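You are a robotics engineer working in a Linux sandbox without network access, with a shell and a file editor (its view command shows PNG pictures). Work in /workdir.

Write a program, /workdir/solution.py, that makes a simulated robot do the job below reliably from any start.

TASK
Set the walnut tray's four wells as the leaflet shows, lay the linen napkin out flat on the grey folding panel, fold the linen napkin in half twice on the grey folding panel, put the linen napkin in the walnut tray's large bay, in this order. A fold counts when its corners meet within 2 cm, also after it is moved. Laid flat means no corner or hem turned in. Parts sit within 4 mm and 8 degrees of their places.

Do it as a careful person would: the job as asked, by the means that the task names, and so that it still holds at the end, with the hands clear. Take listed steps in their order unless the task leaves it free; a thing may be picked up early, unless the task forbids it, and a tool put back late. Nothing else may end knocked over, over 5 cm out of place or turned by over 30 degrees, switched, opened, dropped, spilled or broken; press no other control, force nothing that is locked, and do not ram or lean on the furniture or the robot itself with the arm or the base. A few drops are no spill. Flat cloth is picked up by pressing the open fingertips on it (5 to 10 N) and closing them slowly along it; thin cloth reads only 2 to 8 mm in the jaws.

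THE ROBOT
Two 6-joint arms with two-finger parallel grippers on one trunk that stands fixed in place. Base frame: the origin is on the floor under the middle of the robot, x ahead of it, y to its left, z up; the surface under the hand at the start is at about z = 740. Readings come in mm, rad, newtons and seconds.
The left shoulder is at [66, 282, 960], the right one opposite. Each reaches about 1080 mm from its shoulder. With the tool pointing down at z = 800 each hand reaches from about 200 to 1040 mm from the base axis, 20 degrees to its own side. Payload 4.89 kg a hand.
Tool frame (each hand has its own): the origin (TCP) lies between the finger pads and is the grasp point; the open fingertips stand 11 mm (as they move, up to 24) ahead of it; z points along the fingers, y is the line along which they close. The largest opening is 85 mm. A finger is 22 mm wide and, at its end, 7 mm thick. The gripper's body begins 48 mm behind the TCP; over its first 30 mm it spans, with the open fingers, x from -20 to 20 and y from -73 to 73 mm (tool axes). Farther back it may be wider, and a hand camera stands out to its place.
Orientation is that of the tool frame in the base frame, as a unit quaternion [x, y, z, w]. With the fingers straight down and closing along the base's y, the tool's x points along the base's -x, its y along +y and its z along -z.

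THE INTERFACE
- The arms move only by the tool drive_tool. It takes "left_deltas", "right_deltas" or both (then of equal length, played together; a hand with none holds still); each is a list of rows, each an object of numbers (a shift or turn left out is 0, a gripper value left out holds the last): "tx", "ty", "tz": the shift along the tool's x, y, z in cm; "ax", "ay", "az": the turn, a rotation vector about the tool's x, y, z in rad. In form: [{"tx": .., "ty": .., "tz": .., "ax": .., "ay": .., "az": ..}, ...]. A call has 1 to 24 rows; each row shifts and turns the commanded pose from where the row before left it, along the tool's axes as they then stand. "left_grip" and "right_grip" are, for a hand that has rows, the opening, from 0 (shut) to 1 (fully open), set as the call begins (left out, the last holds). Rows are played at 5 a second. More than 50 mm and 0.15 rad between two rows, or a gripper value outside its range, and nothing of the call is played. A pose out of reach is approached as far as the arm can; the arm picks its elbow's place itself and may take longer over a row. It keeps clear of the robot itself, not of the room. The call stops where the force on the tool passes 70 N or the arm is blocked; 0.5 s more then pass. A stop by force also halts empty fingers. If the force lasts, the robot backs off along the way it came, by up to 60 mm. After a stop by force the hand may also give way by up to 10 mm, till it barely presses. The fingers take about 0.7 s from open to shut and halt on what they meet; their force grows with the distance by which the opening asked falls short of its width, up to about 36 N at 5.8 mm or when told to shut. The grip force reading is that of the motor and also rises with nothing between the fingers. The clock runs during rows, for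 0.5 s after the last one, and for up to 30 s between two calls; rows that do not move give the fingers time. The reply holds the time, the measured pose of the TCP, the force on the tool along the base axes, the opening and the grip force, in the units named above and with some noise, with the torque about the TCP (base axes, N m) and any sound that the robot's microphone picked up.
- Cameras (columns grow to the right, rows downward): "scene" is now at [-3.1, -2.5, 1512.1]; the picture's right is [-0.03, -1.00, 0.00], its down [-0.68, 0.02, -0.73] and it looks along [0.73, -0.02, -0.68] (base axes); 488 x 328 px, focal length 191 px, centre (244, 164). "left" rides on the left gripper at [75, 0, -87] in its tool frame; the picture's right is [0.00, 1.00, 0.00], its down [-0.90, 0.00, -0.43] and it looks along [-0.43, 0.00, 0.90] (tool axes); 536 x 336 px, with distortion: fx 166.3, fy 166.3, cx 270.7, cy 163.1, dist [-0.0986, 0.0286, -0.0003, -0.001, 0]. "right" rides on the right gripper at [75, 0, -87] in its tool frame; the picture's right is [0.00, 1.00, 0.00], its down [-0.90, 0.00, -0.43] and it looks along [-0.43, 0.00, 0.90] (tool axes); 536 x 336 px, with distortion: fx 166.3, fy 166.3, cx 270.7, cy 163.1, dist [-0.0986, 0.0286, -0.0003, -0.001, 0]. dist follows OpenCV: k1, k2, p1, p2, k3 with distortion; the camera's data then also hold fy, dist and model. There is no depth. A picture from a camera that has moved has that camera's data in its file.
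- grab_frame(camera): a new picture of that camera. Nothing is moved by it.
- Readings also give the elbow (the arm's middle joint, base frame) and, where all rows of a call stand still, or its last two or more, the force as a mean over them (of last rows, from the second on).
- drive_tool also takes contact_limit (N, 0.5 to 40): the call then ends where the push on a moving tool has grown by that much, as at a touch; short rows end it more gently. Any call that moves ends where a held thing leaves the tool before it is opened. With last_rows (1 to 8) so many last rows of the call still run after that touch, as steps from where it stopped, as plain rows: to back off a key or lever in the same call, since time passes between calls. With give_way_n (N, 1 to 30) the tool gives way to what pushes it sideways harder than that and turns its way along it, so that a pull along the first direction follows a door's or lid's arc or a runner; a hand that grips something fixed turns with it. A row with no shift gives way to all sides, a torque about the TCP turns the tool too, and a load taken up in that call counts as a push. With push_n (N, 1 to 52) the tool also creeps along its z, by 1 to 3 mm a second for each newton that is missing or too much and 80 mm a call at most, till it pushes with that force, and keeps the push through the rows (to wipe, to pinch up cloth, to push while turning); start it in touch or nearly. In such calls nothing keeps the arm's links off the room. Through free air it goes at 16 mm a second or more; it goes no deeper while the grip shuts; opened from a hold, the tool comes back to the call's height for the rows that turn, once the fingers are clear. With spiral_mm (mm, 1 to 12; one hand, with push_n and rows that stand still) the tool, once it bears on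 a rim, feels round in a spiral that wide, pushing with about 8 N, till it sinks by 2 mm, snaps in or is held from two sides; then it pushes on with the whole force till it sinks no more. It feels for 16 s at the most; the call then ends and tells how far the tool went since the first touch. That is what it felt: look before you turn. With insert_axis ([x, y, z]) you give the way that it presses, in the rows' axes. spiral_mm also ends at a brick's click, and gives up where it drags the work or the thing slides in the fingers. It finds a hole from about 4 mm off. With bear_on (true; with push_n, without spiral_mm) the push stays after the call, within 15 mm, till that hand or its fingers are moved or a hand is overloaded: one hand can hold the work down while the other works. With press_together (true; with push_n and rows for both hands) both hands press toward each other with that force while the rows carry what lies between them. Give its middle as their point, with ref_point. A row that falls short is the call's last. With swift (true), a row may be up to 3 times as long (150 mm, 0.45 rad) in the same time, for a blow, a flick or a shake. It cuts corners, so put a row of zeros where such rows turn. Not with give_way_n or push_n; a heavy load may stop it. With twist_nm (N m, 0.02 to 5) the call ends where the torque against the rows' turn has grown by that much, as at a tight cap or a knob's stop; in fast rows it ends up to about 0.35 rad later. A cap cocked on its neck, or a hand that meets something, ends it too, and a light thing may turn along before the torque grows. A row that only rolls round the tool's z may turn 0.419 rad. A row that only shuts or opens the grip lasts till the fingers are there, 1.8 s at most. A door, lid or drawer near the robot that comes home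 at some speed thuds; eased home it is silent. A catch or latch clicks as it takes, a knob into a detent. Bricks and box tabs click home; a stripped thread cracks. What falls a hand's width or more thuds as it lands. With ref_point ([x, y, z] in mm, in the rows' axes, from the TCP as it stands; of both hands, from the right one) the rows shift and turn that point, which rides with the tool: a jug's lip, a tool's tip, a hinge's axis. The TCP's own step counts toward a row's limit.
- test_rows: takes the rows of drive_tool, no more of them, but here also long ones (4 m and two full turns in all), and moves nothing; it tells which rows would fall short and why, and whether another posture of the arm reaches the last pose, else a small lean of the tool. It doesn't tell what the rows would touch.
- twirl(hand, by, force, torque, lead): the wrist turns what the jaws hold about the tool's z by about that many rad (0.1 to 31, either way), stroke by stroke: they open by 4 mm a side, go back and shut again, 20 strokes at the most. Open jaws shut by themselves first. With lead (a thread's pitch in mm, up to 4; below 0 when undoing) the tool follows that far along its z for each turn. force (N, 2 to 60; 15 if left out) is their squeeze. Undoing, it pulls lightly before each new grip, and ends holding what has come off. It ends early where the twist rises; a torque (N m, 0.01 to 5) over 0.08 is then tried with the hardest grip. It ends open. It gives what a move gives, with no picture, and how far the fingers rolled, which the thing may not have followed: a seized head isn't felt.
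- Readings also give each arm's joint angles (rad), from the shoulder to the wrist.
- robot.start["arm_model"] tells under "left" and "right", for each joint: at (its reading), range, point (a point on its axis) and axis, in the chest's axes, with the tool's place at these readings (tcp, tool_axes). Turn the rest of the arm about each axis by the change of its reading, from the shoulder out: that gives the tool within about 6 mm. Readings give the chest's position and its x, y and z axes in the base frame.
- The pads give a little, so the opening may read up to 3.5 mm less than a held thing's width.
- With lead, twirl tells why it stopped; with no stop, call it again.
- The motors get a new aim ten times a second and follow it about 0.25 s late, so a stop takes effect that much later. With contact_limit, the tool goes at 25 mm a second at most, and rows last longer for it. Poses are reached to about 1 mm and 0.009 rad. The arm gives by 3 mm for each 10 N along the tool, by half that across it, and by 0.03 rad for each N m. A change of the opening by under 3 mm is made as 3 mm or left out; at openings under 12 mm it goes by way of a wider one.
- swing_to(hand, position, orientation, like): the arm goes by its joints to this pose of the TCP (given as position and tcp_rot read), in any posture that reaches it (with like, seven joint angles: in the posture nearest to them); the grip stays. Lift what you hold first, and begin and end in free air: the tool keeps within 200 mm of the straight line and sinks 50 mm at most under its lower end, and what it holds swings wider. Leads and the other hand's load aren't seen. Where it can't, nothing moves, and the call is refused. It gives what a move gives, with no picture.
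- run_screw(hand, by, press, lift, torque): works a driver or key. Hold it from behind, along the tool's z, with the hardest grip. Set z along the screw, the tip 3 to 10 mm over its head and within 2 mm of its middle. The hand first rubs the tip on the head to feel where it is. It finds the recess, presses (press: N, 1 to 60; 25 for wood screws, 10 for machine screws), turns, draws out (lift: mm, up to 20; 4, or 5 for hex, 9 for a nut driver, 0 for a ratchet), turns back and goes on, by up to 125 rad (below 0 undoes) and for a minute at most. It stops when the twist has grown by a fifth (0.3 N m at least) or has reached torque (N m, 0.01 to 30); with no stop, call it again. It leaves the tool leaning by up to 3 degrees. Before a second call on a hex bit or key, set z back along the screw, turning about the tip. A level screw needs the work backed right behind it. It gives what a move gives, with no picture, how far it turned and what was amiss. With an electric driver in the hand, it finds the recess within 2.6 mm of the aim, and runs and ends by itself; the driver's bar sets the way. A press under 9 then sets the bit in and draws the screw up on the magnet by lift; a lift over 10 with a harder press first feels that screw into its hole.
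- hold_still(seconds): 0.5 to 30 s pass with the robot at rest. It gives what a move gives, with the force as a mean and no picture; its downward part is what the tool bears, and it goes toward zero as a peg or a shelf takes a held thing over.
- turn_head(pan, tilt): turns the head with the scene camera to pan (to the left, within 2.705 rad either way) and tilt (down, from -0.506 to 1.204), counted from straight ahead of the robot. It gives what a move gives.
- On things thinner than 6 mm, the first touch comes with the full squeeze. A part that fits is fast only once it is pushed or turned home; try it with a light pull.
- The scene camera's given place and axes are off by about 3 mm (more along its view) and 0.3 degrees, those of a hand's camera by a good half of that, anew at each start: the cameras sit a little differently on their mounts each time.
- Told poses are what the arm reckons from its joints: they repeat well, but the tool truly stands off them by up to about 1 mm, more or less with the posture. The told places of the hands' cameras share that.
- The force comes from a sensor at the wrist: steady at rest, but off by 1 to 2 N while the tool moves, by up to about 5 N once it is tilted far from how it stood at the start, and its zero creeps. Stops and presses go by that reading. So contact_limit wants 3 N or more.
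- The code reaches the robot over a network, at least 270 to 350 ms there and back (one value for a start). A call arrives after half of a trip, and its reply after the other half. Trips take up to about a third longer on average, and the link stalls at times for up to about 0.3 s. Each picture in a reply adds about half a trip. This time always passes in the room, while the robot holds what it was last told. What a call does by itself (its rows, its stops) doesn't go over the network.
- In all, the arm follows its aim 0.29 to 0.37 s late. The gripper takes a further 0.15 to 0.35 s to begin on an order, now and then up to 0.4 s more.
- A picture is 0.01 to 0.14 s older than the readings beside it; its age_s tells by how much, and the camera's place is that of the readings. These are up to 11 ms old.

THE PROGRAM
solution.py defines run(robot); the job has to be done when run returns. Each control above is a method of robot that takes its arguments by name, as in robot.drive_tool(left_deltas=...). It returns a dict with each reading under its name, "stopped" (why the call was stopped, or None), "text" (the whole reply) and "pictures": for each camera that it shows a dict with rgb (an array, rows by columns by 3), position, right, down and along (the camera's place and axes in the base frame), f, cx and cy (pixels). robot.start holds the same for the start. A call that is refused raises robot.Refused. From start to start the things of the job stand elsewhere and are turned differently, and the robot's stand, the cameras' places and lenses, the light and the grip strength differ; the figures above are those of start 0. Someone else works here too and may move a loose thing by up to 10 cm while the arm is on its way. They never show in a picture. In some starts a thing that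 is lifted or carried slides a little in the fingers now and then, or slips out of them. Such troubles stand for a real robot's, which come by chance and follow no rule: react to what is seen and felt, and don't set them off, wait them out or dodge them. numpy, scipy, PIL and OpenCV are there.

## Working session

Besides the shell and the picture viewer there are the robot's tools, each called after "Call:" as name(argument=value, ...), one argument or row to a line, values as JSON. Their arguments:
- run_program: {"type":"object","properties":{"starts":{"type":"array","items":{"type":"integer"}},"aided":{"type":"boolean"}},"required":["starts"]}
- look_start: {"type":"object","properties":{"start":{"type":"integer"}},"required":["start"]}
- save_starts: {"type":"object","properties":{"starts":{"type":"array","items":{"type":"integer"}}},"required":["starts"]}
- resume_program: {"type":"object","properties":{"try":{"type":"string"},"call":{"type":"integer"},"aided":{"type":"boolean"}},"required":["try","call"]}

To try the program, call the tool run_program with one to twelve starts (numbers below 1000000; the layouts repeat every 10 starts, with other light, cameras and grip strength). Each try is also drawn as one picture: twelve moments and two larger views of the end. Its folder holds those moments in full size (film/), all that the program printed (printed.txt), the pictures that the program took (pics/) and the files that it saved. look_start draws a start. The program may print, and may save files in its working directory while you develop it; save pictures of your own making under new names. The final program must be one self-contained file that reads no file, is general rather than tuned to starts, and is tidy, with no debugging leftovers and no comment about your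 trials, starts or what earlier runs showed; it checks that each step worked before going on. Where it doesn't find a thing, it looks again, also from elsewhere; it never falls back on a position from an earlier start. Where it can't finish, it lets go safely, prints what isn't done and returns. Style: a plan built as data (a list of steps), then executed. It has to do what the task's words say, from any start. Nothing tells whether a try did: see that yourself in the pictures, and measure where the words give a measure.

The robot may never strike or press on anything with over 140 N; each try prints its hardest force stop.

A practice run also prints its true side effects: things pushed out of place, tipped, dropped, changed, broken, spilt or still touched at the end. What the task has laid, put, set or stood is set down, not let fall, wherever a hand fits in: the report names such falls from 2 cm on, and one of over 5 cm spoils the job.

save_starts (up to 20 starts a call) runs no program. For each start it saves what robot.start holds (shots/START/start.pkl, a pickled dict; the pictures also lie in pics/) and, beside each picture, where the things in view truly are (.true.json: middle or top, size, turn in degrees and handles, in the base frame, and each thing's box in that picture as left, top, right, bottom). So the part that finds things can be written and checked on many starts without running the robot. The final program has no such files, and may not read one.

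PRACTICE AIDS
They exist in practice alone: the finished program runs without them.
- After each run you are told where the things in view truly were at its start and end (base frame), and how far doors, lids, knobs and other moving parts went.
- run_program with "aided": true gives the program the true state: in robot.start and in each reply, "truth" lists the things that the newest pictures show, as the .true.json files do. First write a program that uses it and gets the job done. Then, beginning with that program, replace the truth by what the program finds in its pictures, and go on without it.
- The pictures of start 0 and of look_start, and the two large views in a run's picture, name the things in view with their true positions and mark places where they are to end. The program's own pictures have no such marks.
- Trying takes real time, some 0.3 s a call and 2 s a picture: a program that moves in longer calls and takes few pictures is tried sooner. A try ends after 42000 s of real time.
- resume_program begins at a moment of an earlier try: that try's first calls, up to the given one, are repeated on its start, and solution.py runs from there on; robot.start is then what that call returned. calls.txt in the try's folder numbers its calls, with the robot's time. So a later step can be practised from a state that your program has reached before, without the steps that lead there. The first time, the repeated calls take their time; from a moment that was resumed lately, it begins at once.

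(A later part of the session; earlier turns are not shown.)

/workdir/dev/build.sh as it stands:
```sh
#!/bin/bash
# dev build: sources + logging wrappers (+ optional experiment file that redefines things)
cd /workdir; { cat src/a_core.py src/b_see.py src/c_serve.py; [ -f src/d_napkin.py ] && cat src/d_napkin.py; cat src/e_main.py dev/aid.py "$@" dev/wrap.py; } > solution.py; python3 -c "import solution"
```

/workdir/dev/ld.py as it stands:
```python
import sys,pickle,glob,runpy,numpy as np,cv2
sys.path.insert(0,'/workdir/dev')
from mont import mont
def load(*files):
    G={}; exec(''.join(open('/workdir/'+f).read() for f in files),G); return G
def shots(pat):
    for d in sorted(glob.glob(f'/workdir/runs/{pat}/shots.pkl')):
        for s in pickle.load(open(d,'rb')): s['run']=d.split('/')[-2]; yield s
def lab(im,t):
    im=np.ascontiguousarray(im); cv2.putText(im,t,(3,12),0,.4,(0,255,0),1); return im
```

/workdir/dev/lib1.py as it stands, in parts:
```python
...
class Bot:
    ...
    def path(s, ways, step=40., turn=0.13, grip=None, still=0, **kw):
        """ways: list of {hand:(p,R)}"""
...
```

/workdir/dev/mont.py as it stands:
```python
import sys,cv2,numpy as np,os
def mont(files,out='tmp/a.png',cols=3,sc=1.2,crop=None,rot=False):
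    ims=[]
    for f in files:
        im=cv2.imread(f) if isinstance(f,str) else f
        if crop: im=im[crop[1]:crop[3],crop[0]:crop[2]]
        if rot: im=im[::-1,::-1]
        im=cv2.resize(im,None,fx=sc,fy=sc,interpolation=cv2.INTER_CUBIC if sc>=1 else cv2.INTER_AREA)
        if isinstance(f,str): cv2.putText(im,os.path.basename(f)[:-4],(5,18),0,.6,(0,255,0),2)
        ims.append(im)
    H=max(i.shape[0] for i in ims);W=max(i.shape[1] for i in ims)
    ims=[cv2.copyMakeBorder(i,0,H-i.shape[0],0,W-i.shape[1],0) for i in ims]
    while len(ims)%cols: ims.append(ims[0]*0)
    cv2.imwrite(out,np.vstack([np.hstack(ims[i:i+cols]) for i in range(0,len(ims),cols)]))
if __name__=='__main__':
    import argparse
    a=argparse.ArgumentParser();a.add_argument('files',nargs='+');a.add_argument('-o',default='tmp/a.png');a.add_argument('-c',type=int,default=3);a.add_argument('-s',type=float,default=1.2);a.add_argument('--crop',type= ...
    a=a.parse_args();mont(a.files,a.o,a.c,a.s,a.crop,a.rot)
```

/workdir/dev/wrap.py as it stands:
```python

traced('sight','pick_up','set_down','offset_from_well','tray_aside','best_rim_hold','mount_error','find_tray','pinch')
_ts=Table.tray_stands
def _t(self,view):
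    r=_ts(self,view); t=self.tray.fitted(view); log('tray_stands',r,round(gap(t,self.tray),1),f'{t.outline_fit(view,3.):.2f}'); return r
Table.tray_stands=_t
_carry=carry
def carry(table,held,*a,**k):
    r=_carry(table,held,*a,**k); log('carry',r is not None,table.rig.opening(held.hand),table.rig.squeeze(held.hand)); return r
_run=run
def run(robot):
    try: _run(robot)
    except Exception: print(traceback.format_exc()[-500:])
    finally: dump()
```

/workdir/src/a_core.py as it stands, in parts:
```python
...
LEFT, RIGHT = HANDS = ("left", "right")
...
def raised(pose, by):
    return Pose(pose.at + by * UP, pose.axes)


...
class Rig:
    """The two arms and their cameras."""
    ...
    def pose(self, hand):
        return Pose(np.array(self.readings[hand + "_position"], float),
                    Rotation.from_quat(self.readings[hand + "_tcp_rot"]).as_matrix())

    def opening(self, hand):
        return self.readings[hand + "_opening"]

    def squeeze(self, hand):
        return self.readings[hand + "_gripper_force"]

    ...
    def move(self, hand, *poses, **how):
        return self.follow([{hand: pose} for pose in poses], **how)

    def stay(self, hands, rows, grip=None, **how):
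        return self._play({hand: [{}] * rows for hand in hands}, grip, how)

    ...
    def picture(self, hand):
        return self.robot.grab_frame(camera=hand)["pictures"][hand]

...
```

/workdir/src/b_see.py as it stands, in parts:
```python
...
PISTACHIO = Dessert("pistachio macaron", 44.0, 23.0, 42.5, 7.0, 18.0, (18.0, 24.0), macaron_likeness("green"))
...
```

Call:
run_program(
  starts=[50,51,52,53,54,55,56,57,58,59],
  aided=true,
)

```text
start 50: the program ran to its end; ended at 677 s after 383 calls; force stops 0; side effects: none; picture: runs/019_start50/film.png
truly, at the start (base frame, mm): walnut tray middle [814.0, -429.0, 748.0], turned 92.0 degrees; espresso tumbler middle [742.0, 311.0, 773.0], turned -92.0 degrees; mousse glass middle [641.0, 291.0, 771.0], turned -137.0 degrees; fluted cake middle [738.0, 148.0, 765.0], turned -48.0 degrees; pistachio macaron middle [805.0, 165.0, 756.0], turned -179.0 degrees; raspberry macaron middle [764.0, 431.0, 751.0], turned -95.0 degrees; linen napkin middle [1008.0, 349.0, 749.0], its own corners [[986.0, 214.0, 741.0], [872.0, 244.0, 742.0], [1000.0, 499.0, 777.0], [1082.0, 463.0, 741.0]], 45% lying open; grey folding panel top [830.0, -100.0, 740.0], turned 0.0 degrees; walnut tray's large bay top [776.0, -431.0, 747.0], turned 92.0 degrees; slate platter middle [730.0, 215.0, 742.0], turned -90.0 degrees
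truly, at the end (base frame, mm): walnut tray middle [814.0, -429.0, 748.0], turned 92.0 degrees; espresso tumbler middle [934.0, -519.0, 775.0], turned -91.0 degrees; mousse glass middle [933.0, -455.0, 773.0], turned -142.0 degrees; fluted cake middle [930.0, -393.0, 767.0], turned -54.0 degrees; pistachio macaron middle [929.0, -331.0, 758.0], turned -179.0 degrees; raspberry macaron middle [927.0, -332.0, 781.0], turned -99.0 degrees; linen napkin middle [1008.0, 349.0, 749.0], its own corners [[986.0, 214.0, 741.0], [872.0, 244.0, 742.0], [1000.0, 499.0, 777.0], [1082.0, 463.0, 741.0]], 45% lying open; grey folding panel top [830.0, -100.0, 740.0], turned 0.0 degrees; walnut tray's large bay top [776.0, -431.0, 747.0], turned 92.0 degrees; slate platter middle [730.0, 215.0, 742.0], turned -90.0 degrees
All steps are done.

start 51: the program ran to its end; ended at 347 s after 189 calls; force stops 0; side effects: none; picture: runs/019_start51/film.png
truly, at the start (base frame, mm): walnut tray middle [846.0, -443.0, 748.0], turned -48.0 degrees; espresso tumbler middle [787.0, 299.0, 768.0], turned -165.0 degrees; mousse glass middle [602.0, 34.0, 769.0], turned 90.0 degrees; fluted cake middle [635.0, 100.0, 765.0], turned -130.0 degrees; pistachio macaron middle [720.0, 43.0, 756.0], turned -65.0 degrees; raspberry macaron middle [702.0, 174.0, 756.0], turned -157.0 degrees; linen napkin middle [991.0, 209.0, 748.0], its own corners [[961.0, 67.0, 741.0], [845.0, 124.0, 742.0], [969.0, 378.0, 741.0], [1105.0, 307.0, 741.0]], 48% lying open; grey folding panel top [830.0, -200.0, 740.0], turned 0.0 degrees; walnut tray's large bay top [874.0, -417.0, 747.0], turned -48.0 degrees; slate platter middle [718.0, 116.0, 742.0], turned -94.0 degrees
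truly, at the end (base frame, mm): walnut tray middle [848.0, -486.0, 748.0], turned -72.0 degrees; espresso tumbler middle [706.0, -434.0, 775.0], turned -165.0 degrees; mousse glass middle [727.0, -494.0, 773.0], turned 90.0 degrees; fluted cake middle [746.0, -554.0, 767.0], turned -128.0 degrees; pistachio macaron middle [765.0, -611.0, 758.0], turned -64.0 degrees; raspberry macaron middle [765.0, -610.0, 781.0], turned -156.0 degrees; linen napkin middle [991.0, 209.0, 748.0], its own corners [[961.0, 67.0, 741.0], [845.0, 124.0, 742.0], [969.0, 378.0, 741.0], [1105.0, 307.0, 741.0]], 48% lying open; grey folding panel top [830.0, -200.0, 740.0], turned 0.0 degrees; walnut tray's large bay top [884.0, -474.0, 747.0], turned -72.0 degrees; slate platter middle [718.0, 116.0, 742.0], turned -94.0 degrees
All steps are done.

start 52: the program ran to its end; ended at 181 s after 120 calls; force stops 0; side effects: none; picture: runs/019_start52/film.png
truly, at the start (base frame, mm): walnut tray middle [864.0, -445.0, 748.0], turned 147.0 degrees; espresso tumbler middle [759.0, 170.0, 773.0], turned -72.0 degrees; mousse glass middle [687.0, 55.0, 771.0], turned -111.0 degrees; fluted cake middle [657.0, 146.0, 765.0], turned 28.0 degrees; pistachio macaron middle [782.0, 32.0, 756.0], turned -172.0 degrees; raspberry macaron middle [762.0, 287.0, 751.0], turned -29.0 degrees; linen napkin middle [960.0, 204.0, 749.0], its own corners [[986.0, 64.0, 741.0], [855.0, 73.0, 743.0], [875.0, 351.0, 741.0], [1062.0, 333.0, 741.0]], 47% lying open; grey folding panel top [830.0, -200.0, 740.0], turned 0.0 degrees; walnut tray's large bay top [844.0, -476.0, 747.0], turned 147.0 degrees; slate platter middle [717.0, 128.0, 742.0], turned -89.0 degrees
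truly, at the end (base frame, mm): walnut tray middle [866.0, -490.0, 748.0], turned 171.0 degrees; espresso tumbler middle [738.0, -72.0, 768.0], turned -77.0 degrees; mousse glass middle [687.0, 55.0, 771.0], turned -111.0 degrees; fluted cake middle [657.0, 146.0, 765.0], turned 28.0 degrees; pistachio macaron middle [782.0, 32.0, 756.0], turned -172.0 degrees; raspberry macaron middle [762.0, 287.0, 751.0], turned -29.0 degrees; linen napkin middle [960.0, 204.0, 749.0], its own corners [[986.0, 64.0, 741.0], [855.0, 73.0, 743.0], [875.0, 351.0, 741.0], [1062.0, 333.0, 741.0]], 47% lying open; grey folding panel top [830.0, -200.0, 740.0], turned 0.0 degrees; walnut tray's large bay top [861.0, -527.0, 747.0], turned 171.0 degrees; slate platter middle [717.0, 128.0, 742.0], turned -89.0 degrees
Stopped: the espresso tumbler does not sit in its place. Not done: espresso tumbler into the first well; mousse glass into the second well; fluted cake into the third well; pistachio macaron into the fourth well; raspberry macaron onto the pistachio one

start 53: the program ran to its end; ended at 186 s after 112 calls; force stops 0; side effects: none; picture: runs/019_start53/film.png
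truly, at the start (base frame, mm): walnut tray middle [772.0, -373.0, 748.0], turned -165.0 degrees; espresso tumbler middle [630.0, 159.0, 773.0], turned -65.0 degrees; mousse glass middle [868.0, 385.0, 766.0], turned -80.0 degrees; fluted cake middle [795.0, 299.0, 765.0], turned -19.0 degrees; pistachio macaron middle [800.0, 197.0, 756.0], turned 2.0 degrees; raspberry macaron middle [770.0, 423.0, 751.0], turned -126.0 degrees; linen napkin middle [999.0, 253.0, 750.0], its own corners [[973.0, 112.0, 741.0], [855.0, 163.0, 742.0], [1002.0, 404.0, 778.0], [1095.0, 357.0, 741.0]], 44% lying open; grey folding panel top [830.0, -100.0, 740.0], turned 0.0 degrees; walnut tray's large bay top [782.0, -410.0, 747.0], turned -165.0 degrees; slate platter middle [715.0, 230.0, 742.0], turned -90.0 degrees
truly, at the end (base frame, mm): walnut tray middle [771.0, -399.0, 748.0], turned -165.0 degrees; espresso tumbler middle [630.0, 159.0, 773.0], turned -65.0 degrees; mousse glass middle [868.0, 385.0, 766.0], turned -80.0 degrees; fluted cake middle [795.0, 299.0, 765.0], turned -19.0 degrees; pistachio macaron middle [800.0, 197.0, 756.0], turned 2.0 degrees; raspberry macaron middle [770.0, 423.0, 751.0], turned -126.0 degrees; linen napkin middle [999.0, 253.0, 750.0], its own corners [[973.0, 112.0, 741.0], [855.0, 163.0, 742.0], [1002.0, 404.0, 778.0], [1095.0, 357.0, 741.0]], 44% lying open; grey folding panel top [830.0, -100.0, 740.0], turned 0.0 degrees; walnut tray's large bay top [781.0, -436.0, 747.0], turned -165.0 degrees; slate platter middle [715.0, 230.0, 742.0], turned -90.0 degrees
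truly, parts that move: brown carton left bottom flap turns from 90 (shut) to 0 (open) degrees: 0 at the start, 0 to 0 on the way, 0 at the end; brown carton left wall turns from 90 (shut) to 0 (open) degrees: 2 at the start, 2 to 2 on the way, 2 at the end; brown carton front bottom flap turns from 90 (shut) to 0 (open) degrees: 0 at the start, 0 to 0 on the way, 0 at the end; brown carton left top flap turns from 90 (shut) to 0 (open) degrees: 0 at the start, 0 to 0 on the way, 0 at the end
Stopped: the espresso tumbler does not sit in its place. Not done: espresso tumbler into the first well; mousse glass into the second well; fluted cake into the third well; pistachio macaron into the fourth well; raspberry macaron onto the pistachio one

start 54: the program ran to its end; ended at 306 s after 161 calls; force stops 0; side effects: none; picture: runs/019_start54/film.png
truly, at the start (base frame, mm): walnut tray middle [831.0, -428.0, 748.0], turned 103.0 degrees; espresso tumbler middle [789.0, 310.0, 773.0], turned 23.0 degrees; mousse glass middle [645.0, 137.0, 771.0], turned 39.0 degrees; fluted cake middle [797.0, 220.0, 765.0], turned 148.0 degrees; pistachio macaron middle [643.0, 223.0, 756.0], turned 111.0 degrees; raspberry macaron middle [724.0, 409.0, 751.0], turned 125.0 degrees; linen napkin middle [983.0, 324.0, 749.0], its own corners [[999.0, 182.0, 741.0], [868.0, 201.0, 742.0], [905.0, 474.0, 741.0], [1053.0, 450.0, 741.0]], 48% lying open; grey folding panel top [830.0, -100.0, 740.0], turned 0.0 degrees; walnut tray's large bay top [794.0, -437.0, 747.0], turned 103.0 degrees; slate platter middle [716.0, 220.0, 742.0], turned -95.0 degrees
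truly, at the end (base frame, mm): walnut tray middle [831.0, -428.0, 748.0], turned 103.0 degrees; espresso tumbler middle [966.0, -493.0, 775.0], turned 24.0 degrees; mousse glass middle [952.0, -429.0, 773.0], turned 39.0 degrees; fluted cake middle [938.0, -371.0, 767.0], turned 146.0 degrees; pistachio macaron middle [926.0, -312.0, 758.0], turned 111.0 degrees; raspberry macaron middle [925.0, -310.0, 781.0], turned 123.0 degrees; linen napkin middle [983.0, 324.0, 749.0], its own corners [[999.0, 182.0, 741.0], [868.0, 201.0, 742.0], [905.0, 474.0, 741.0], [1053.0, 450.0, 741.0]], 48% lying open; grey folding panel top [830.0, -100.0, 740.0], turned 0.0 degrees; walnut tray's large bay top [794.0, -437.0, 747.0], turned 103.0 degrees; slate platter middle [716.0, 220.0, 742.0], turned -95.0 degrees
All steps are done.

start 55: the program ran to its end; ended at 412 s after 222 calls; force stops 0; side effects: none; picture: runs/019_start55/film.png
truly, at the start (base frame, mm): walnut tray middle [811.0, -616.0, 748.0], turned 164.0 degrees; espresso tumbler middle [720.0, 334.0, 768.0], turned 173.0 degrees; mousse glass middle [609.0, -87.0, 766.0], turned 150.0 degrees; fluted cake middle [707.0, 234.0, 764.0], turned -36.0 degrees; pistachio macaron middle [858.0, 271.0, 751.0], turned -173.0 degrees; raspberry macaron middle [648.0, 72.0, 756.0], turned 34.0 degrees; linen napkin middle [978.0, 216.0, 748.0], its own corners [[1019.0, 77.0, 741.0], [892.0, 69.0, 742.0], [875.0, 354.0, 741.0], [1034.0, 354.0, 741.0]], 49% lying open; grey folding panel top [830.0, -200.0, 740.0], turned 0.0 degrees; walnut tray's large bay top [800.0, -653.0, 747.0], turned 164.0 degrees; slate platter middle [717.0, 121.0, 742.0], turned -89.0 degrees
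truly, at the end (base frame, mm): walnut tray middle [792.0, -669.0, 748.0], turned 163.0 degrees; espresso tumbler middle [916.0, -583.0, 775.0], turned 169.0 degrees; mousse glass middle [854.0, -564.0, 773.0], turned 152.0 degrees; fluted cake middle [794.0, -547.0, 767.0], turned -34.0 degrees; pistachio macaron middle [737.0, -530.0, 758.0], turned -171.0 degrees; raspberry macaron middle [737.0, -530.0, 781.0], turned 35.0 degrees; linen napkin middle [978.0, 216.0, 748.0], its own corners [[1019.0, 77.0, 741.0], [892.0, 69.0, 742.0], [875.0, 354.0, 741.0], [1034.0, 354.0, 741.0]], 49% lying open; grey folding panel top [830.0, -200.0, 740.0], turned 0.0 degrees; walnut tray's large bay top [781.0, -705.0, 747.0], turned 163.0 degrees; slate platter middle [717.0, 121.0, 742.0], turned -89.0 degrees
All steps are done.

start 56: the program ran to its end; ended at 350 s after 193 calls; force stops 0; side effects: none; picture: runs/019_start56/film.png
truly, at the start (base frame, mm): walnut tray middle [848.0, -434.0, 748.0], turned -95.0 degrees; espresso tumbler middle [689.0, 170.0, 773.0], turned -63.0 degrees; mousse glass middle [649.0, 73.0, 771.0], turned -56.0 degrees; fluted cake middle [645.0, 261.0, 760.0], turned 33.0 degrees; pistachio macaron middle [768.0, 23.0, 756.0], turned 18.0 degrees; raspberry macaron middle [715.0, 279.0, 751.0], turned 82.0 degrees; linen napkin middle [1011.0, 180.0, 751.0], its own corners [[1025.0, 38.0, 741.0], [896.0, 54.0, 742.0], [937.0, 335.0, 741.0], [1088.0, 306.0, 742.0]], 47% lying open; grey folding panel top [830.0, -200.0, 740.0], turned 0.0 degrees; walnut tray's large bay top [886.0, -438.0, 747.0], turned -95.0 degrees; slate platter middle [723.0, 110.0, 742.0], turned -89.0 degrees
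truly, at the end (base frame, mm): walnut tray middle [849.0, -464.0, 748.0], turned -94.0 degrees; espresso tumbler middle [738.0, -360.0, 775.0], turned -63.0 degrees; mousse glass middle [733.0, -426.0, 773.0], turned -55.0 degrees; fluted cake middle [730.0, -487.0, 767.0], turned 30.0 degrees; pistachio macaron middle [724.0, -548.0, 758.0], turned 17.0 degrees; raspberry macaron middle [725.0, -547.0, 781.0], turned 80.0 degrees; linen napkin middle [1011.0, 180.0, 751.0], its own corners [[1025.0, 38.0, 741.0], [896.0, 54.0, 742.0], [937.0, 335.0, 741.0], [1088.0, 306.0, 742.0]], 47% lying open; grey folding panel top [830.0, -200.0, 740.0], turned 0.0 degrees; walnut tray's large bay top [887.0, -466.0, 747.0], turned -94.0 degrees; slate platter middle [723.0, 110.0, 742.0], turned -89.0 degrees
All steps are done.

start 57: the program ran to its end; ended at 416 s after 272 calls; force stops 0; side effects: gourmand macaron top broken; picture: runs/019_start57/film.png
truly, at the start (base frame, mm): walnut tray middle [810.0, -435.0, 748.0], turned -41.0 degrees; espresso tumbler middle [857.0, 275.0, 768.0], turned -41.0 degrees; mousse glass middle [633.0, 32.0, 769.0], turned 148.0 degrees; fluted cake middle [757.0, 32.0, 765.0], turned 88.0 degrees; pistachio macaron middle [604.0, 108.0, 754.0], turned -10.0 degrees; raspberry macaron middle [753.0, 128.0, 756.0], turned 7.0 degrees; linen napkin middle [999.0, 136.0, 748.0], its own corners [[973.0, 1.0, 741.0], [862.0, 36.0, 742.0], [950.0, 297.0, 741.0], [1085.0, 242.0, 741.0]], 48% lying open; grey folding panel top [830.0, -200.0, 740.0], turned 0.0 degrees; walnut tray's large bay top [835.0, -406.0, 747.0], turned -41.0 degrees; slate platter middle [716.0, 140.0, 742.0], turned -94.0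 degrees
truly, at the end (base frame, mm): walnut tray middle [808.0, -481.0, 748.0], turned -64.0 degrees; espresso tumbler middle [663.0, -449.0, 775.0], turned -41.0 degrees; mousse glass middle [690.0, -506.0, 773.0], turned 150.0 degrees; fluted cake middle [715.0, -560.0, 770.0], turned 90.0 degrees; pistachio macaron middle [745.0, -614.0, 759.0], turned -2.0 degrees; raspberry macaron middle [4200.0, 5000.0, -59989.0], turned 10.0 degrees; linen napkin middle [999.0, 136.0, 748.0], its own corners [[973.0, 1.0, 741.0], [862.0, 36.0, 742.0], [950.0, 297.0, 741.0], [1085.0, 242.0, 741.0]], 48% lying open; grey folding panel top [830.0, -200.0, 740.0], turned 0.0 degrees; walnut tray's large bay top [843.0, -465.0, 747.0], turned -64.0 degrees; slate platter middle [716.0, 140.0, 742.0], turned -94.0 degrees
Stopped: the raspberry macaron does not sit in its place. Not done: raspberry macaron onto the pistachio one

start 58: the program ran to its end; ended at 471 s after 292 calls; force stops 0; side effects: gourmand macaron broken; picture: runs/019_start58/film.png
truly, at the start (base frame, mm): walnut tray middle [816.0, -458.0, 748.0], turned 109.0 degrees; espresso tumbler middle [789.0, 337.0, 773.0], turned -90.0 degrees; mousse glass middle [599.0, 54.0, 766.0], turned 38.0 degrees; fluted cake middle [695.0, 462.0, 760.0], turned 17.0 degrees; pistachio macaron middle [692.0, 348.0, 756.0], turned -86.0 degrees; raspberry macaron middle [627.0, 279.0, 755.0], turned 132.0 degrees; linen napkin middle [982.0, 348.0, 749.0], its own corners [[939.0, 210.0, 741.0], [831.0, 276.0, 741.0], [968.0, 517.0, 741.0], [1094.0, 436.0, 741.0]], 48% lying open; grey folding panel top [830.0, -50.0, 740.0], turned 0.0 degrees; walnut tray's large bay top [780.0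, -470.0, 747.0], turned 109.0 degrees; slate platter middle [730.0, 272.0, 742.0], turned -90.0 degrees
truly, at the end (base frame, mm): walnut tray middle [816.0, -458.0, 748.0], turned 109.0 degrees; espresso tumbler middle [956.0, -508.0, 775.0], turned -92.0 degrees; mousse glass middle [936.0, -447.0, 773.0], turned 43.0 degrees; fluted cake middle [918.0, -390.0, 767.0], turned 16.0 degrees; pistachio macaron middle [3200.0, 5150.0, -59989.0], turned -86.0 degrees; raspberry macaron middle [627.0, 279.0, 755.0], turned 132.0 degrees; linen napkin middle [982.0, 348.0, 749.0], its own corners [[939.0, 210.0, 741.0], [831.0, 276.0, 741.0], [968.0, 517.0, 741.0], [1094.0, 436.0, 741.0]], 48% lying open; grey folding panel top [830.0, -50.0, 740.0], turned 0.0 degrees; walnut tray's large bay top [780.0, -470.0, 747.0], turned 109.0 degrees; slate platter middle [730.0, 272.0, 742.0], turned -90.0 degrees
Stopped: the pistachio macaron does not sit in its place. Not done: pistachio macaron into the fourth well; raspberry macaron onto the pistachio one

start 59: the program ran to its end; ended at 263 s after 133 calls; force stops 0; side effects: none; picture: runs/019_start59/film.png
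truly, at the start (base frame, mm): walnut tray middle [842.0, -484.0, 748.0], turned 113.0 degrees; espresso tumbler middle [660.0, 376.0, 772.0], turned 55.0 degrees; mousse glass middle [790.0, 420.0, 766.0], turned -88.0 degrees; fluted cake middle [619.0, 277.0, 764.0], turned -73.0 degrees; pistachio macaron middle [748.0, 249.0, 756.0], turned -48.0 degrees; raspberry macaron middle [638.0, 191.0, 756.0], turned 59.0 degrees; linen napkin middle [1016.0, 359.0, 750.0], its own corners [[1024.0, 215.0, 741.0], [899.0, 247.0, 741.0], [954.0, 509.0, 768.0], [1092.0, 484.0, 741.0]], 43% lying open; grey folding panel top [830.0, -50.0, 740.0], turned 0.0 degrees; walnut tray's large bay top [807.0, -499.0, 747.0], turned 113.0 degrees; slate platter middle [728.0, 264.0, 742.0], turned -92.0 degrees
truly, at the end (base frame, mm): walnut tray middle [842.0, -484.0, 748.0], turned 113.0 degrees; espresso tumbler middle [986.0, -525.0, 775.0], turned 51.0 degrees; mousse glass middle [960.0, -465.0, 773.0], turned -90.0 degrees; fluted cake middle [739.0, -39.0, 760.0], turned -78.0 degrees; pistachio macaron middle [749.0, 249.0, 756.0], turned -48.0 degrees; raspberry macaron middle [638.0, 191.0, 756.0], turned 59.0 degrees; linen napkin middle [1016.0, 359.0, 750.0], its own corners [[1024.0, 215.0, 741.0], [899.0, 247.0, 741.0], [954.0, 509.0, 768.0], [1092.0, 484.0, 741.0]], 43% lying open; grey folding panel top [830.0, -50.0, 740.0], turned 0.0 degrees; walnut tray's large bay top [807.0, -499.0, 747.0], turned 113.0 degrees; slate platter middle [728.0, 264.0, 742.0], turned -92.0 degrees
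Stopped: the tray is nowhere seen. Not done: fluted cake into the third well; pistachio macaron into the fourth well; raspberry macaron onto the pistachio one
```

```bash
cd /workdir; for s in 52 53; do echo == $s; grep -v "pic#" runs/019_start$s/log.txt | head -34 | cut -c1-110; done; for s in 57 58; do echo == $s; grep -v "pic#" runs/019_start$s/log.txt | grep -A12 -m1 -E "sight .* (pist|flut)" | head -0; grep -v "pic#" runs/019_start$s/log.txt | grep -v tray_stands | awk '/sight .* flut/{f=1} f' | head -42| cut -c1-120; done; echo == 59;  grep -v "pic#" runs/019_start59/log.txt | tail -14 | cut -c1-120
```

```text
== 52
10 find_tray -> (865.4 -445.0 147.2)
20 mount_error -> (0.7 2.5 -6.1)
20 tray_aside -> (864.6 -488.0 171.9)
20 best_rim_hold -> ((123.0 50) -90 0)
27 tray_stands True 0.7 0.33
43 find_tray -> (865.4 -488.7 171.0)
49 sight left espr -> ((760.8 170.1) 745.0 False)
59 pick_up left espr -> (left espr 43.7 0.0 0.0) (54.8 17.8 85.2 0.1)
67 carry True 54.0 16.0
76 set_down -> -0.2
89 sight right espr -> None
98 sight right espr -> None
105 sight right espr -> None
111 sight right espr -> None
118 sight right espr -> None
124 sight right espr -> None
131 sight right espr -> None
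137 sight right espr -> None
144 sight right espr -> None
152 sight right espr -> None
159 sight right espr -> None
167 sight right espr -> None
175 sight right espr -> None
== 53
8 find_tray -> (771.7 -372.7 -164.9)
18 mount_error -> (0.3 0.1 -2.3)
18 tray_aside -> (772.1 -400.4 -164.8)
18 best_rim_hold -> ((50 149.0) 0 0)
24 tray_stands True 0.4 0.47
40 find_tray -> (769.8 -399.8 -164.6)
53 sight right espr -> None
60 sight right espr -> None
71 sight right espr -> None
78 sight right espr -> None
87 sight right espr -> None
95 sight right espr -> None
103 sight right espr -> None
112 sight right espr -> None
119 sight right espr -> None
128 sight right espr -> None
134 sight right espr -> None
154 sight right espr -> None
160 sight right espr -> None
179 sight right espr -> None
== 57
209 sight right flut -> ((756.0 28.9) 744.0 False)
220 pick_up right flut -> (right flut 31.8 -64.2 0) (85.3 0.0 37.5 2.3)
226 carry True 37.5 2.1
228 carry True 37.5 2.2
237 set_down -> 1.6
238 offset_from_well flut -> 1.2
244 sight right pist -> ((603.7 108.4) 743.1 True)
254 pick_up right pist -> (right pist 28.3 -64.3 0.0) (85.3 0.1 44.3 6.5)
257 carry True 44.3 7.0
266 set_down -> -4.1
268 sight right pist -> ((740.7 -66.9) 740.0 False)
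276 pick_up right pist -> (right pist 28.8 -64.3 0) (85.3 0.2 43.2 3.0)
282 carry True 43.2 2.9
284 carry True 43.2 2.8
293 set_down -> -1.7
295 offset_from_well pist -> 1.2
298 sight left rasp -> ((751.2 128.0) 745.0 False)
307 pick_up left rasp -> (left rasp 27.6 0.0 0.0) (43.5 3.7 84.8 0.1)
310 carry True 43.5 4.8
318 set_down -> -0.8
327 sight right rasp -> ((741.5 -66.0) 740.0 False)
336 pick_up right rasp -> (right rasp 27.4 -64.3 0) (85.3 0.0 43.5 2.6)
341 carry True 43.5 2.6
343 carry True 43.5 2.0
351 set_down -> -1.0
353 offset_from_well rasp -> 10.1
355 sight right rasp -> ((744.6 -612.5) 770.0 True)
358 pick_up right rasp -> None (85.3 0.0 64.5 0.1)
364 sight right rasp -> None
369 sight right rasp -> None
373 sight right rasp -> None
378 sight right rasp -> None
383 sight right rasp -> None
388 sight right rasp -> None
392 sight right rasp -> None
397 sight right rasp -> None
402 sight right rasp -> None
407 sight right rasp -> None
412 sight right rasp -> None
== 58
192 sight left flut -> ((694.4 462.3) 740.0 False)
202 pick_up left flut -> (left flut 32.4 0.0 0.0) (36.3 3.7 84.9 0.1)
207 carry True 36.3 3.2
216 set_down -> -0.6
224 sight right flut -> ((742.1 -39.1) 740.0 False)
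234 pick_up right flut -> (right flut 33.0 -71.7 0) (85.2 0.1 36.3 3.7)
238 carry True 36.3 3.4
241 carry True 36.3 3.0
250 set_down -> -0.2
252 offset_from_well flut -> 0.5
255 sight left pist -> ((691.3 348.2) 745.0 False)
263    STOP stopped in row 1 (left hand): the held thing left the tool; the commanded pose is now the 
268 pick_up left pist -> None (63.9 0.1 85.2 0.1)
271 sight left pist -> ((690.6 347.9) 745.0 False)
283 pick_up left pist -> None (63.9 0.0 85.2 0.0)
286 sight left pist -> ((690.5 347.5) 745.0 False)
298 pick_up left pist -> None (63.9 0.1 85.2 0.1)
300 sight left pist -> ((692.8 348.0) 745.0 False)
312 pick_up left pist -> None (63.9 0.0 85.2 0.0)
316 sight left pist -> ((691.0 347.4) 745.0 False)
328 pick_up left pist -> None (63.9 0.0 85.2 0.0)
331 sight left pist -> ((693.0 345.4) 745.0 False)
343 pick_up left pist -> None (63.9 0.0 85.2 0.0)
346 sight left pist -> ((692.7 347.9) 745.0 False)
358 pick_up left pist -> None (63.9 0.0 85.2 0.0)
362 sight left pist -> ((690.6 347.1) 745.0 False)
374 pick_up left pist -> None (63.9 0.0 85.2 0.0)
377 sight left pist -> ((692.7 347.8) 745.0 False)
389 pick_up left pist -> None (64.5 0.1 85.2 0.1)
392 sight left pist -> ((689.9 347.3) 745.0 False)
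404 pick_up left pist -> None (64.5 0.0 85.2 0.0)
407 sight left pist -> ((692.4 348.1) 745.0 False)
419 pick_up left pist -> None (64.5 0.1 85.2 0.0)
423 sight left pist -> ((690.5 347.7) 745.0 False)
435 pick_up left pist -> None (64.5 0.1 85.2 0.1)
438 sight left pist -> ((690.9 347.2) 745.0 False)
450 pick_up left pist -> None (64.5 0.0 85.2 0.2)
454 sight left pist -> ((693.1 347.4) 745.0 False)
466 pick_up left pist -> None (64.5 0.1 85.2 0.0)
== 59
180 sight left flut -> ((614.0 276.7) 743.1 True)
191 pick_up left flut -> (left flut 32.9 -20.0 0.0) (37.6 1.5 85.2 0.1)
195 carry True 37.6 1.4
205 set_down -> -3.4
213 sight right flut -> ((745.9 -42.9) 740.0 False)
223 pick_up right flut -> (right flut 32.5 -67.2 0) (85.2 0.0 37.6 1.9)
229 carry True 37.6 1.8
229 tray_stands False 11.0 0.14
234 carry True 37.6 1.7
243 set_down -> -1.6
248 find_tray -> (842.6 -485.7 112.8)
252 find_tray -> (840.9 -482.3 113.3)
256 find_tray -> (842.6 -485.0 112.8)
260 find_tray -> (841.8 -485.0 113.1)
```

```bash
cd /workdir && python3 - <<'E'
import sys; sys.path.insert(0,'dev')
from ld import *
G=load('src/a_core.py','src/b_see.py')
ims=[]
for run,idx in (('019_start52',[0,1,-3,-2,-1]),('019_start53',[-3,-2,-1]),('019_start59',[-6,-5,-4,-1])):
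    S=list(shots(run))
    for i in idx:
        s=S[i]; ims.append(lab(s['pic']['rgb'][::-1,::-1,::-1],f"{run} {i} {s['tag']} {s['cam']}"))
mont(ims,'tmp/a.png',3,1)
E
grep -v "pic#" runs/019_start50/log.txt | grep -v -E "tray_stands True|carry True" | cut -c1-100 | head -70
```

```text
8 find_tray -> (814.2 -431.4 91.8)
18 mount_error -> (-0.6 1.4 -0.3)
18 tray_aside -> (814.5 -429.5 91.6)
28 sight right espr -> None
31 sight left espr -> ((740.5 312.3) 745.0 False)
41 pick_up left espr -> (left espr 43.5 0.0 0.0) (55.1 20.1 85.3 0.1)
59 set_down -> 0.3
68 sight right espr -> ((742.3 -50.7) 740.0 False)
79 pick_up right espr -> (right espr 44.1 -88.4 0) (85.3 0.1 54.4 19.9)
96 set_down -> 0.1
97 offset_from_well espr -> 1.0
100 sight left mous -> ((639.2 292.7) 743.3 True)
111 pick_up left mous -> (left mous 39.9 0.0 0.0) (45.2 19.6 85.3 0.0)
124 set_down -> -1.5
132 sight right mous -> ((739.8 -48.1) 740.0 False)
143 pick_up right mous -> (right mous 39.5 -88.2 0) (85.3 0.1 45.2 20.0)
159 set_down -> 0.2
161 offset_from_well mous -> 0.9
165 sight left flut -> ((736.4 149.1) 745.0 False)
174    STOP stopped in row 1 (left hand): the held thing left the tool; the commanded pose is now th
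176 pick_up left flut -> (left flut 33.1 0.0 0.0) (38.1 1.5 85.3 0.0)
188 set_down -> -8.7
196 sight right flut -> ((741.5 -48.8) 740.0 False)
207    STOP stopped in row 1 (right hand): the held thing left the tool; the commanded pose is now t
208 pick_up right flut -> (right flut 32.4 -88.2 0) (84.7 0.1 38.1 1.6)
224 set_down -> -4.9
226 offset_from_well flut -> 0.6
228 sight right flut -> ((930.7 -393.9) 749.0 True)
238    STOP stopped in row 1 (right hand): the held thing left the tool; the commanded pose is now t
242 pick_up right flut -> None (84.7 0.0 59.8 0.0)
244 sight right flut -> ((931.1 -394.0) 749.0 True)
256    STOP stopped in row 1 (right hand): the held thing left the tool; the commanded pose is now t
257 pick_up right flut -> (right flut 32.3 -88.3 0.0) (84.7 0.1 37.1 2.7)
271 set_down -> -0.8
272 sight right flut -> ((740.5 -48.9) 740.0 False)
281    STOP stopped in row 1 (right hand): the held thing left the tool; the commanded pose is now t
282 pick_up right flut -> (right flut 32.7 -88.3 0) (84.7 0.0 37.1 2.1)
298 set_down -> -1.4
300 offset_from_well flut -> 0.7
304 sight left pist -> ((803.3 166.9) 745.0 False)
314 pick_up left pist -> (left pist 28.9 0.0 0.0) (43.9 2.3 84.7 0.0)
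328 set_down -> -7.1
335 sight right pist -> ((741.0 -48.5) 740.0 False)
345 pick_up right pist -> (right pist 28.7 -88.3 0) (85.3 0.0 43.9 3.1)
360 set_down -> -1.9
362 offset_from_well pist -> 1.3
365 sight left rasp -> ((762.9 431.9) 740.7 False)
374 pick_up left rasp -> (left rasp 27.9 0.0 0.0) (43.5 2.8 85.3 0.1)
394 set_down -> -6.2
401 sight right rasp -> ((741.9 -48.9) 740.0 False)
410 pick_up right rasp -> (right rasp 27.7 -88.2 0) (85.3 0.0 43.5 1.9)
427 set_down -> -8.2
429 offset_from_well rasp -> 0.2
432 sight right rasp -> ((928.2 -332.2) 770.0 True)
441 pick_up right rasp -> (right rasp 27.5 -88.2 0.0) (85.3 0.0 43.2 1.2)
455 set_down -> -5.5
457 sight right rasp -> ((740.1 -48.0) 740.0 False)
466 pick_up right rasp -> (right rasp 27.7 -88.2 0) (85.3 0.1 43.2 0.5)
482 set_down -> -9.1
484 offset_from_well rasp -> 0.5
486 sight right rasp -> ((928.4 -332.8) 770.0 True)
498 pick_up right rasp -> None (85.3 0.1 63.9 0.1)
500 sight right rasp -> ((928.4 -333.0) 770.0 True)
511 pick_up right rasp -> None (85.3 0.0 63.9 0.0)
513 sight right rasp -> ((928.5 -332.7) 770.0 True)
522 pick_up right rasp -> (right rasp 28.3 -88.2 0.0) (85.3 0.1 43.2 1.6)
537 set_down -> -6.4
539 sight right rasp -> ((740.5 -46.9) 740.0 False)
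548 pick_up right rasp -> (right rasp 28.4 -88.2 0) (85.3 0.1 43.2 1.1)
554 carry False 43.2 0.1
```

View /workdir/tmp/a.png

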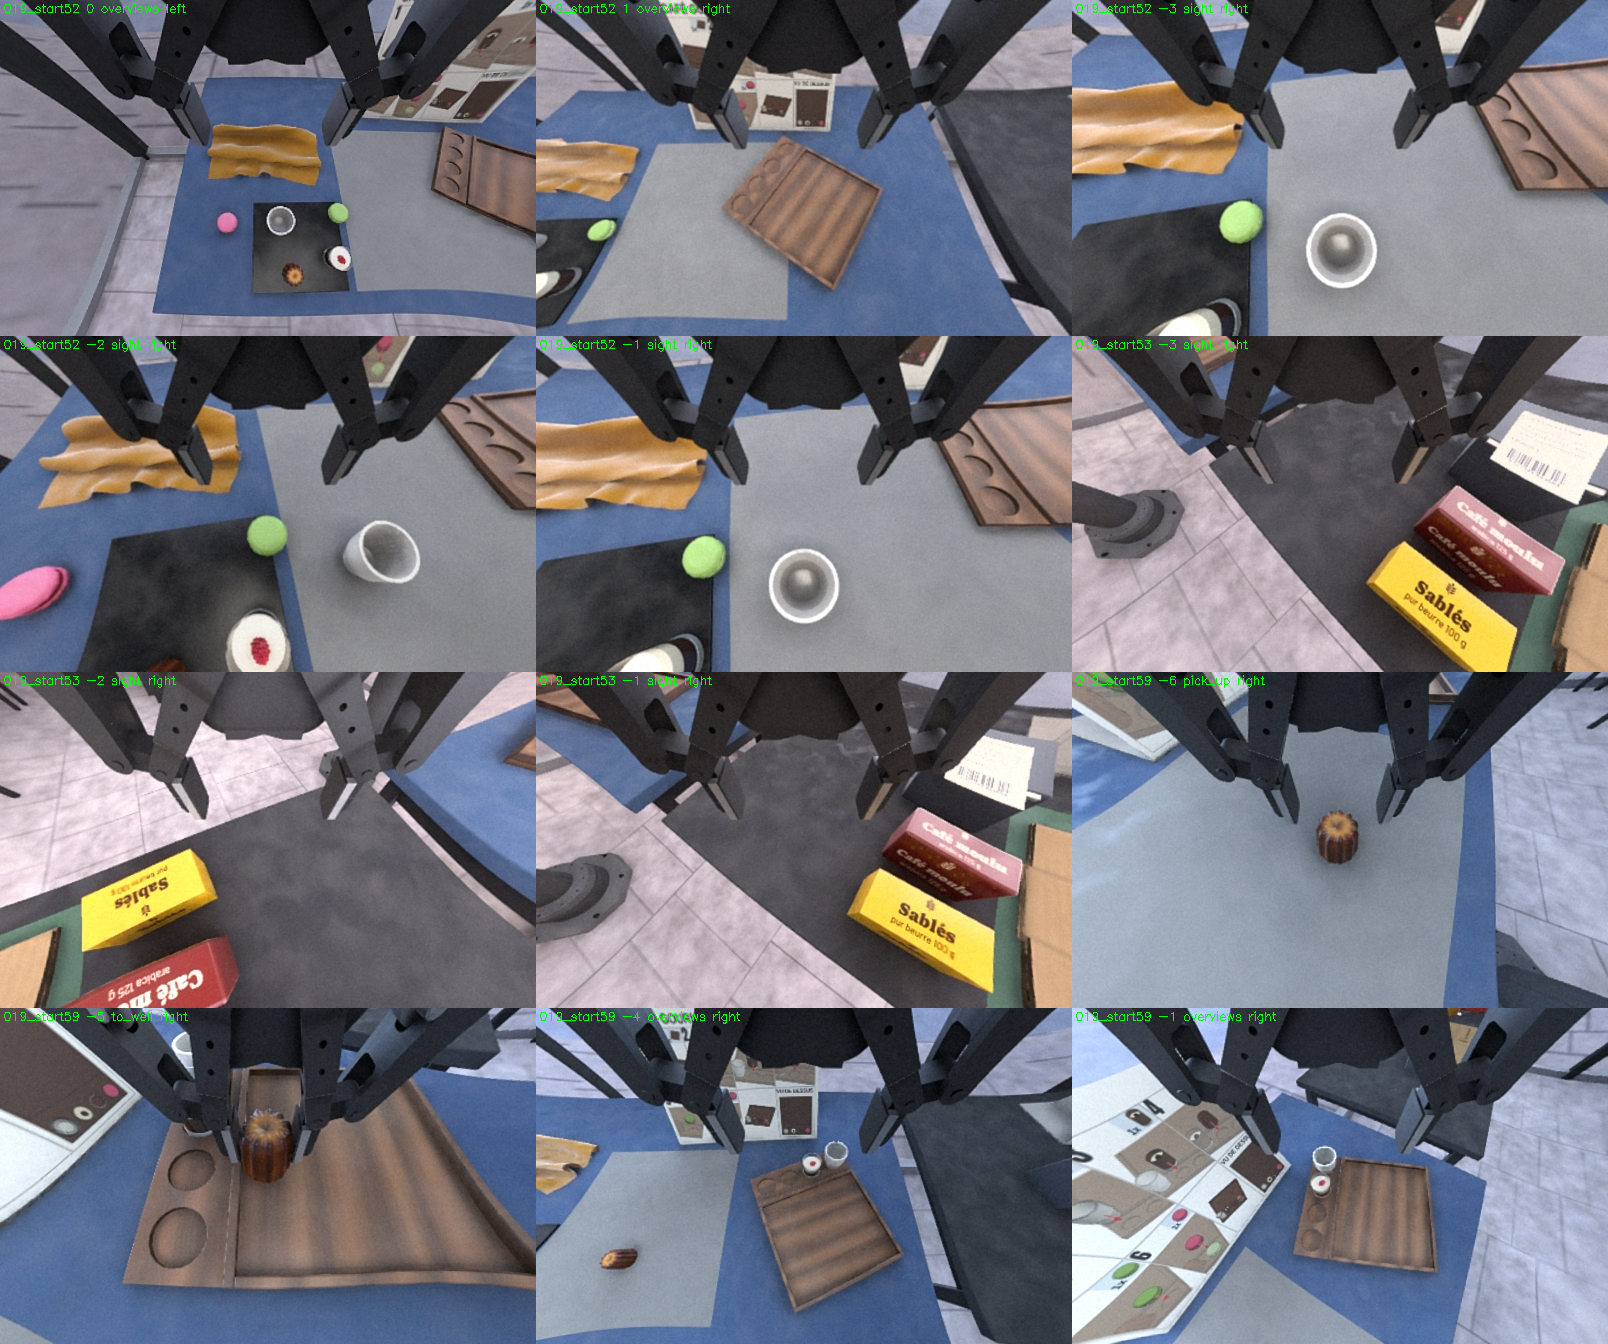

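```bash
cd /workdir && awk '$2>255 && $2<270' runs/019_start58/calls.txt; awk '$2>342 && $2<359' runs/019_start57/calls.txt; python3 - <<'E'
import sys; sys.path.insert(0,'dev')
from ld import *
ims=[]
for run,t0,t1,name in (('019_start58',254,272,'pistachio macaron'),('019_start57',335,359,'raspberry macaron')):
    for s in shots(run):
        if t0<s['t']<t1:
            print(run,s['t'],s['tag'],s['truth'][name]['centre'],s['truth'][name].get('tilt'),np.round(s['pose'][0],1))
            ims.append(lab(s['pic']['rgb'][::-1,::-1,::-1],f"{run} {s['t']} {s['tag']} {s['cam']}"))
mont(ims,'tmp/a.png',3,1)
E
```

```text
140 257.0 s drive_tool
141 257.3 s grab_frame
142 259.6 s drive_tool
143 261.1 s drive_tool
144 263.4 s drive_tool
145 264.6 s drive_tool
146 266.8 s drive_tool
147 268.1 s drive_tool
148 269.5 s drive_tool
193 343.1 s drive_tool
194 344.2 s drive_tool
195 345.3 s drive_tool
196 348.4 s drive_tool
197 349.9 s drive_tool
198 351.4 s drive_tool
199 353.3 s drive_tool
200 353.6 s grab_frame
201 355.2 s drive_tool
202 355.5 s grab_frame
203 357.8 s drive_tool
204 358.1 s grab_frame
019_start58 254.6 sight [692.0, 348.0, 756.0] 0 [765.  342.1 847.9]
019_start58 257.0 pick_up [692.0, 348.0, 756.0] 0 [691.3 348.4 799.2]
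019_start58 270.9 sight [3200.0, 5150.0, -59989.0] 0 [766.9 348.9 848. ]
019_start57 340.8 to_well [806.0, -584.0, 794.0] 0 [ 806.5 -583.4  809.8]
019_start57 353.3 offset_from_well [4200.0, 5000.0, -59989.0] 0 [ 775.5 -682.4  848.6]
019_start57 355.2 sight [4200.0, 5000.0, -59989.0] 0 [ 768.8 -674.9  847.4]
019_start57 357.8 pick_up [4200.0, 5000.0, -59989.0] 0 [ 744.2 -612.1  825.2]
```

View /workdir/tmp/a.png

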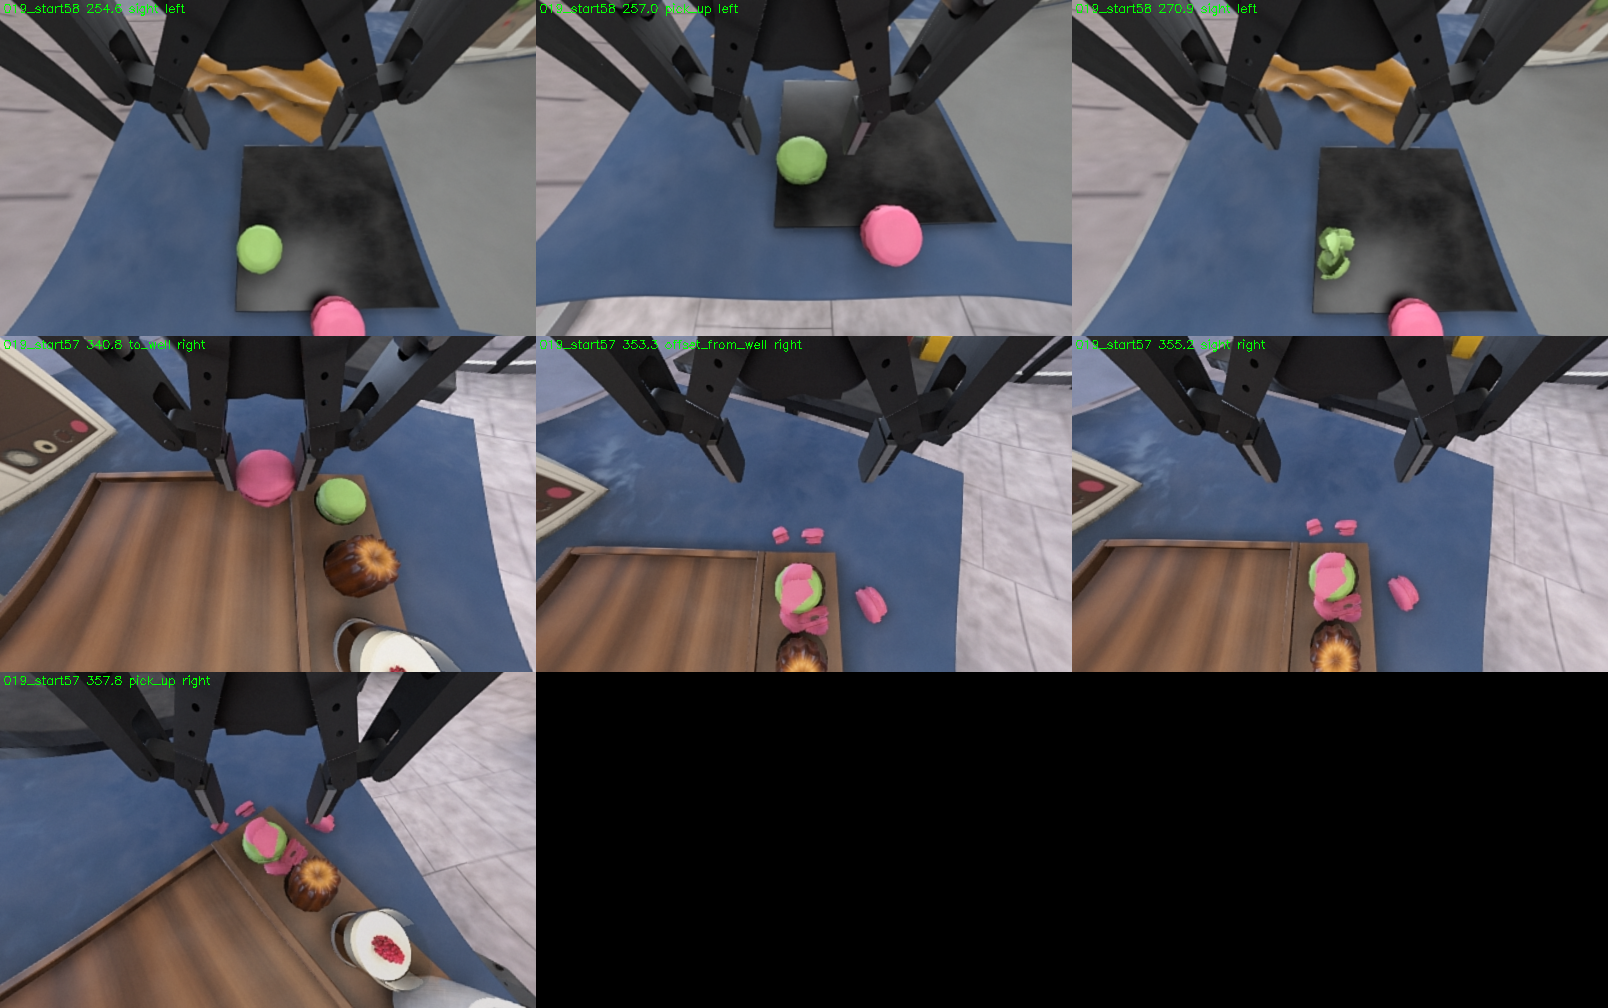

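```bash
cd /workdir && cat > dev/g1.py <<'E'

def run(robot):
    rig=Rig(robot); h=LEFT
    f=lambda s=None: f"{rig.opening(h)}/{rig.squeeze(h)}{'!' if s else ''}"
    print('begin',f(),rig.pose(h).at)
    p=rig.pose(h); rig.move(h,raised(p,40)); o=[]
    for a in (47.5,42.5,47.5,42.5,47.5,42.5,47.5,43,47.5,43.5,47.5,44,50,42.5,64,42.5,64):
        rig.stay([h],1,grip=a); x=f(); rig.stay([h],1); o.append(f'{a}:{x},{f()}')
    print(*o); rig.move(h,p,step=10); o=[]
    for a in (47.5,44.4,48,44,48,43.6,48,43.3,48,43,48,42.7,48,42.4,48,42.1,48,41.8,48,41.5,48,41.2):
        s=rig.stay([h],1,grip=a); x=f(s); rig.stay([h],1)
        if a<47: rig.picture(h); o.append(f"{a}:{x},{f()} z{TRUTH[PISTACHIO.name]['centre'][2]:.0f}")
    print(*o,sep='\n')
E
dev/build.sh dev/g1.py
```

```text
(no output)
```

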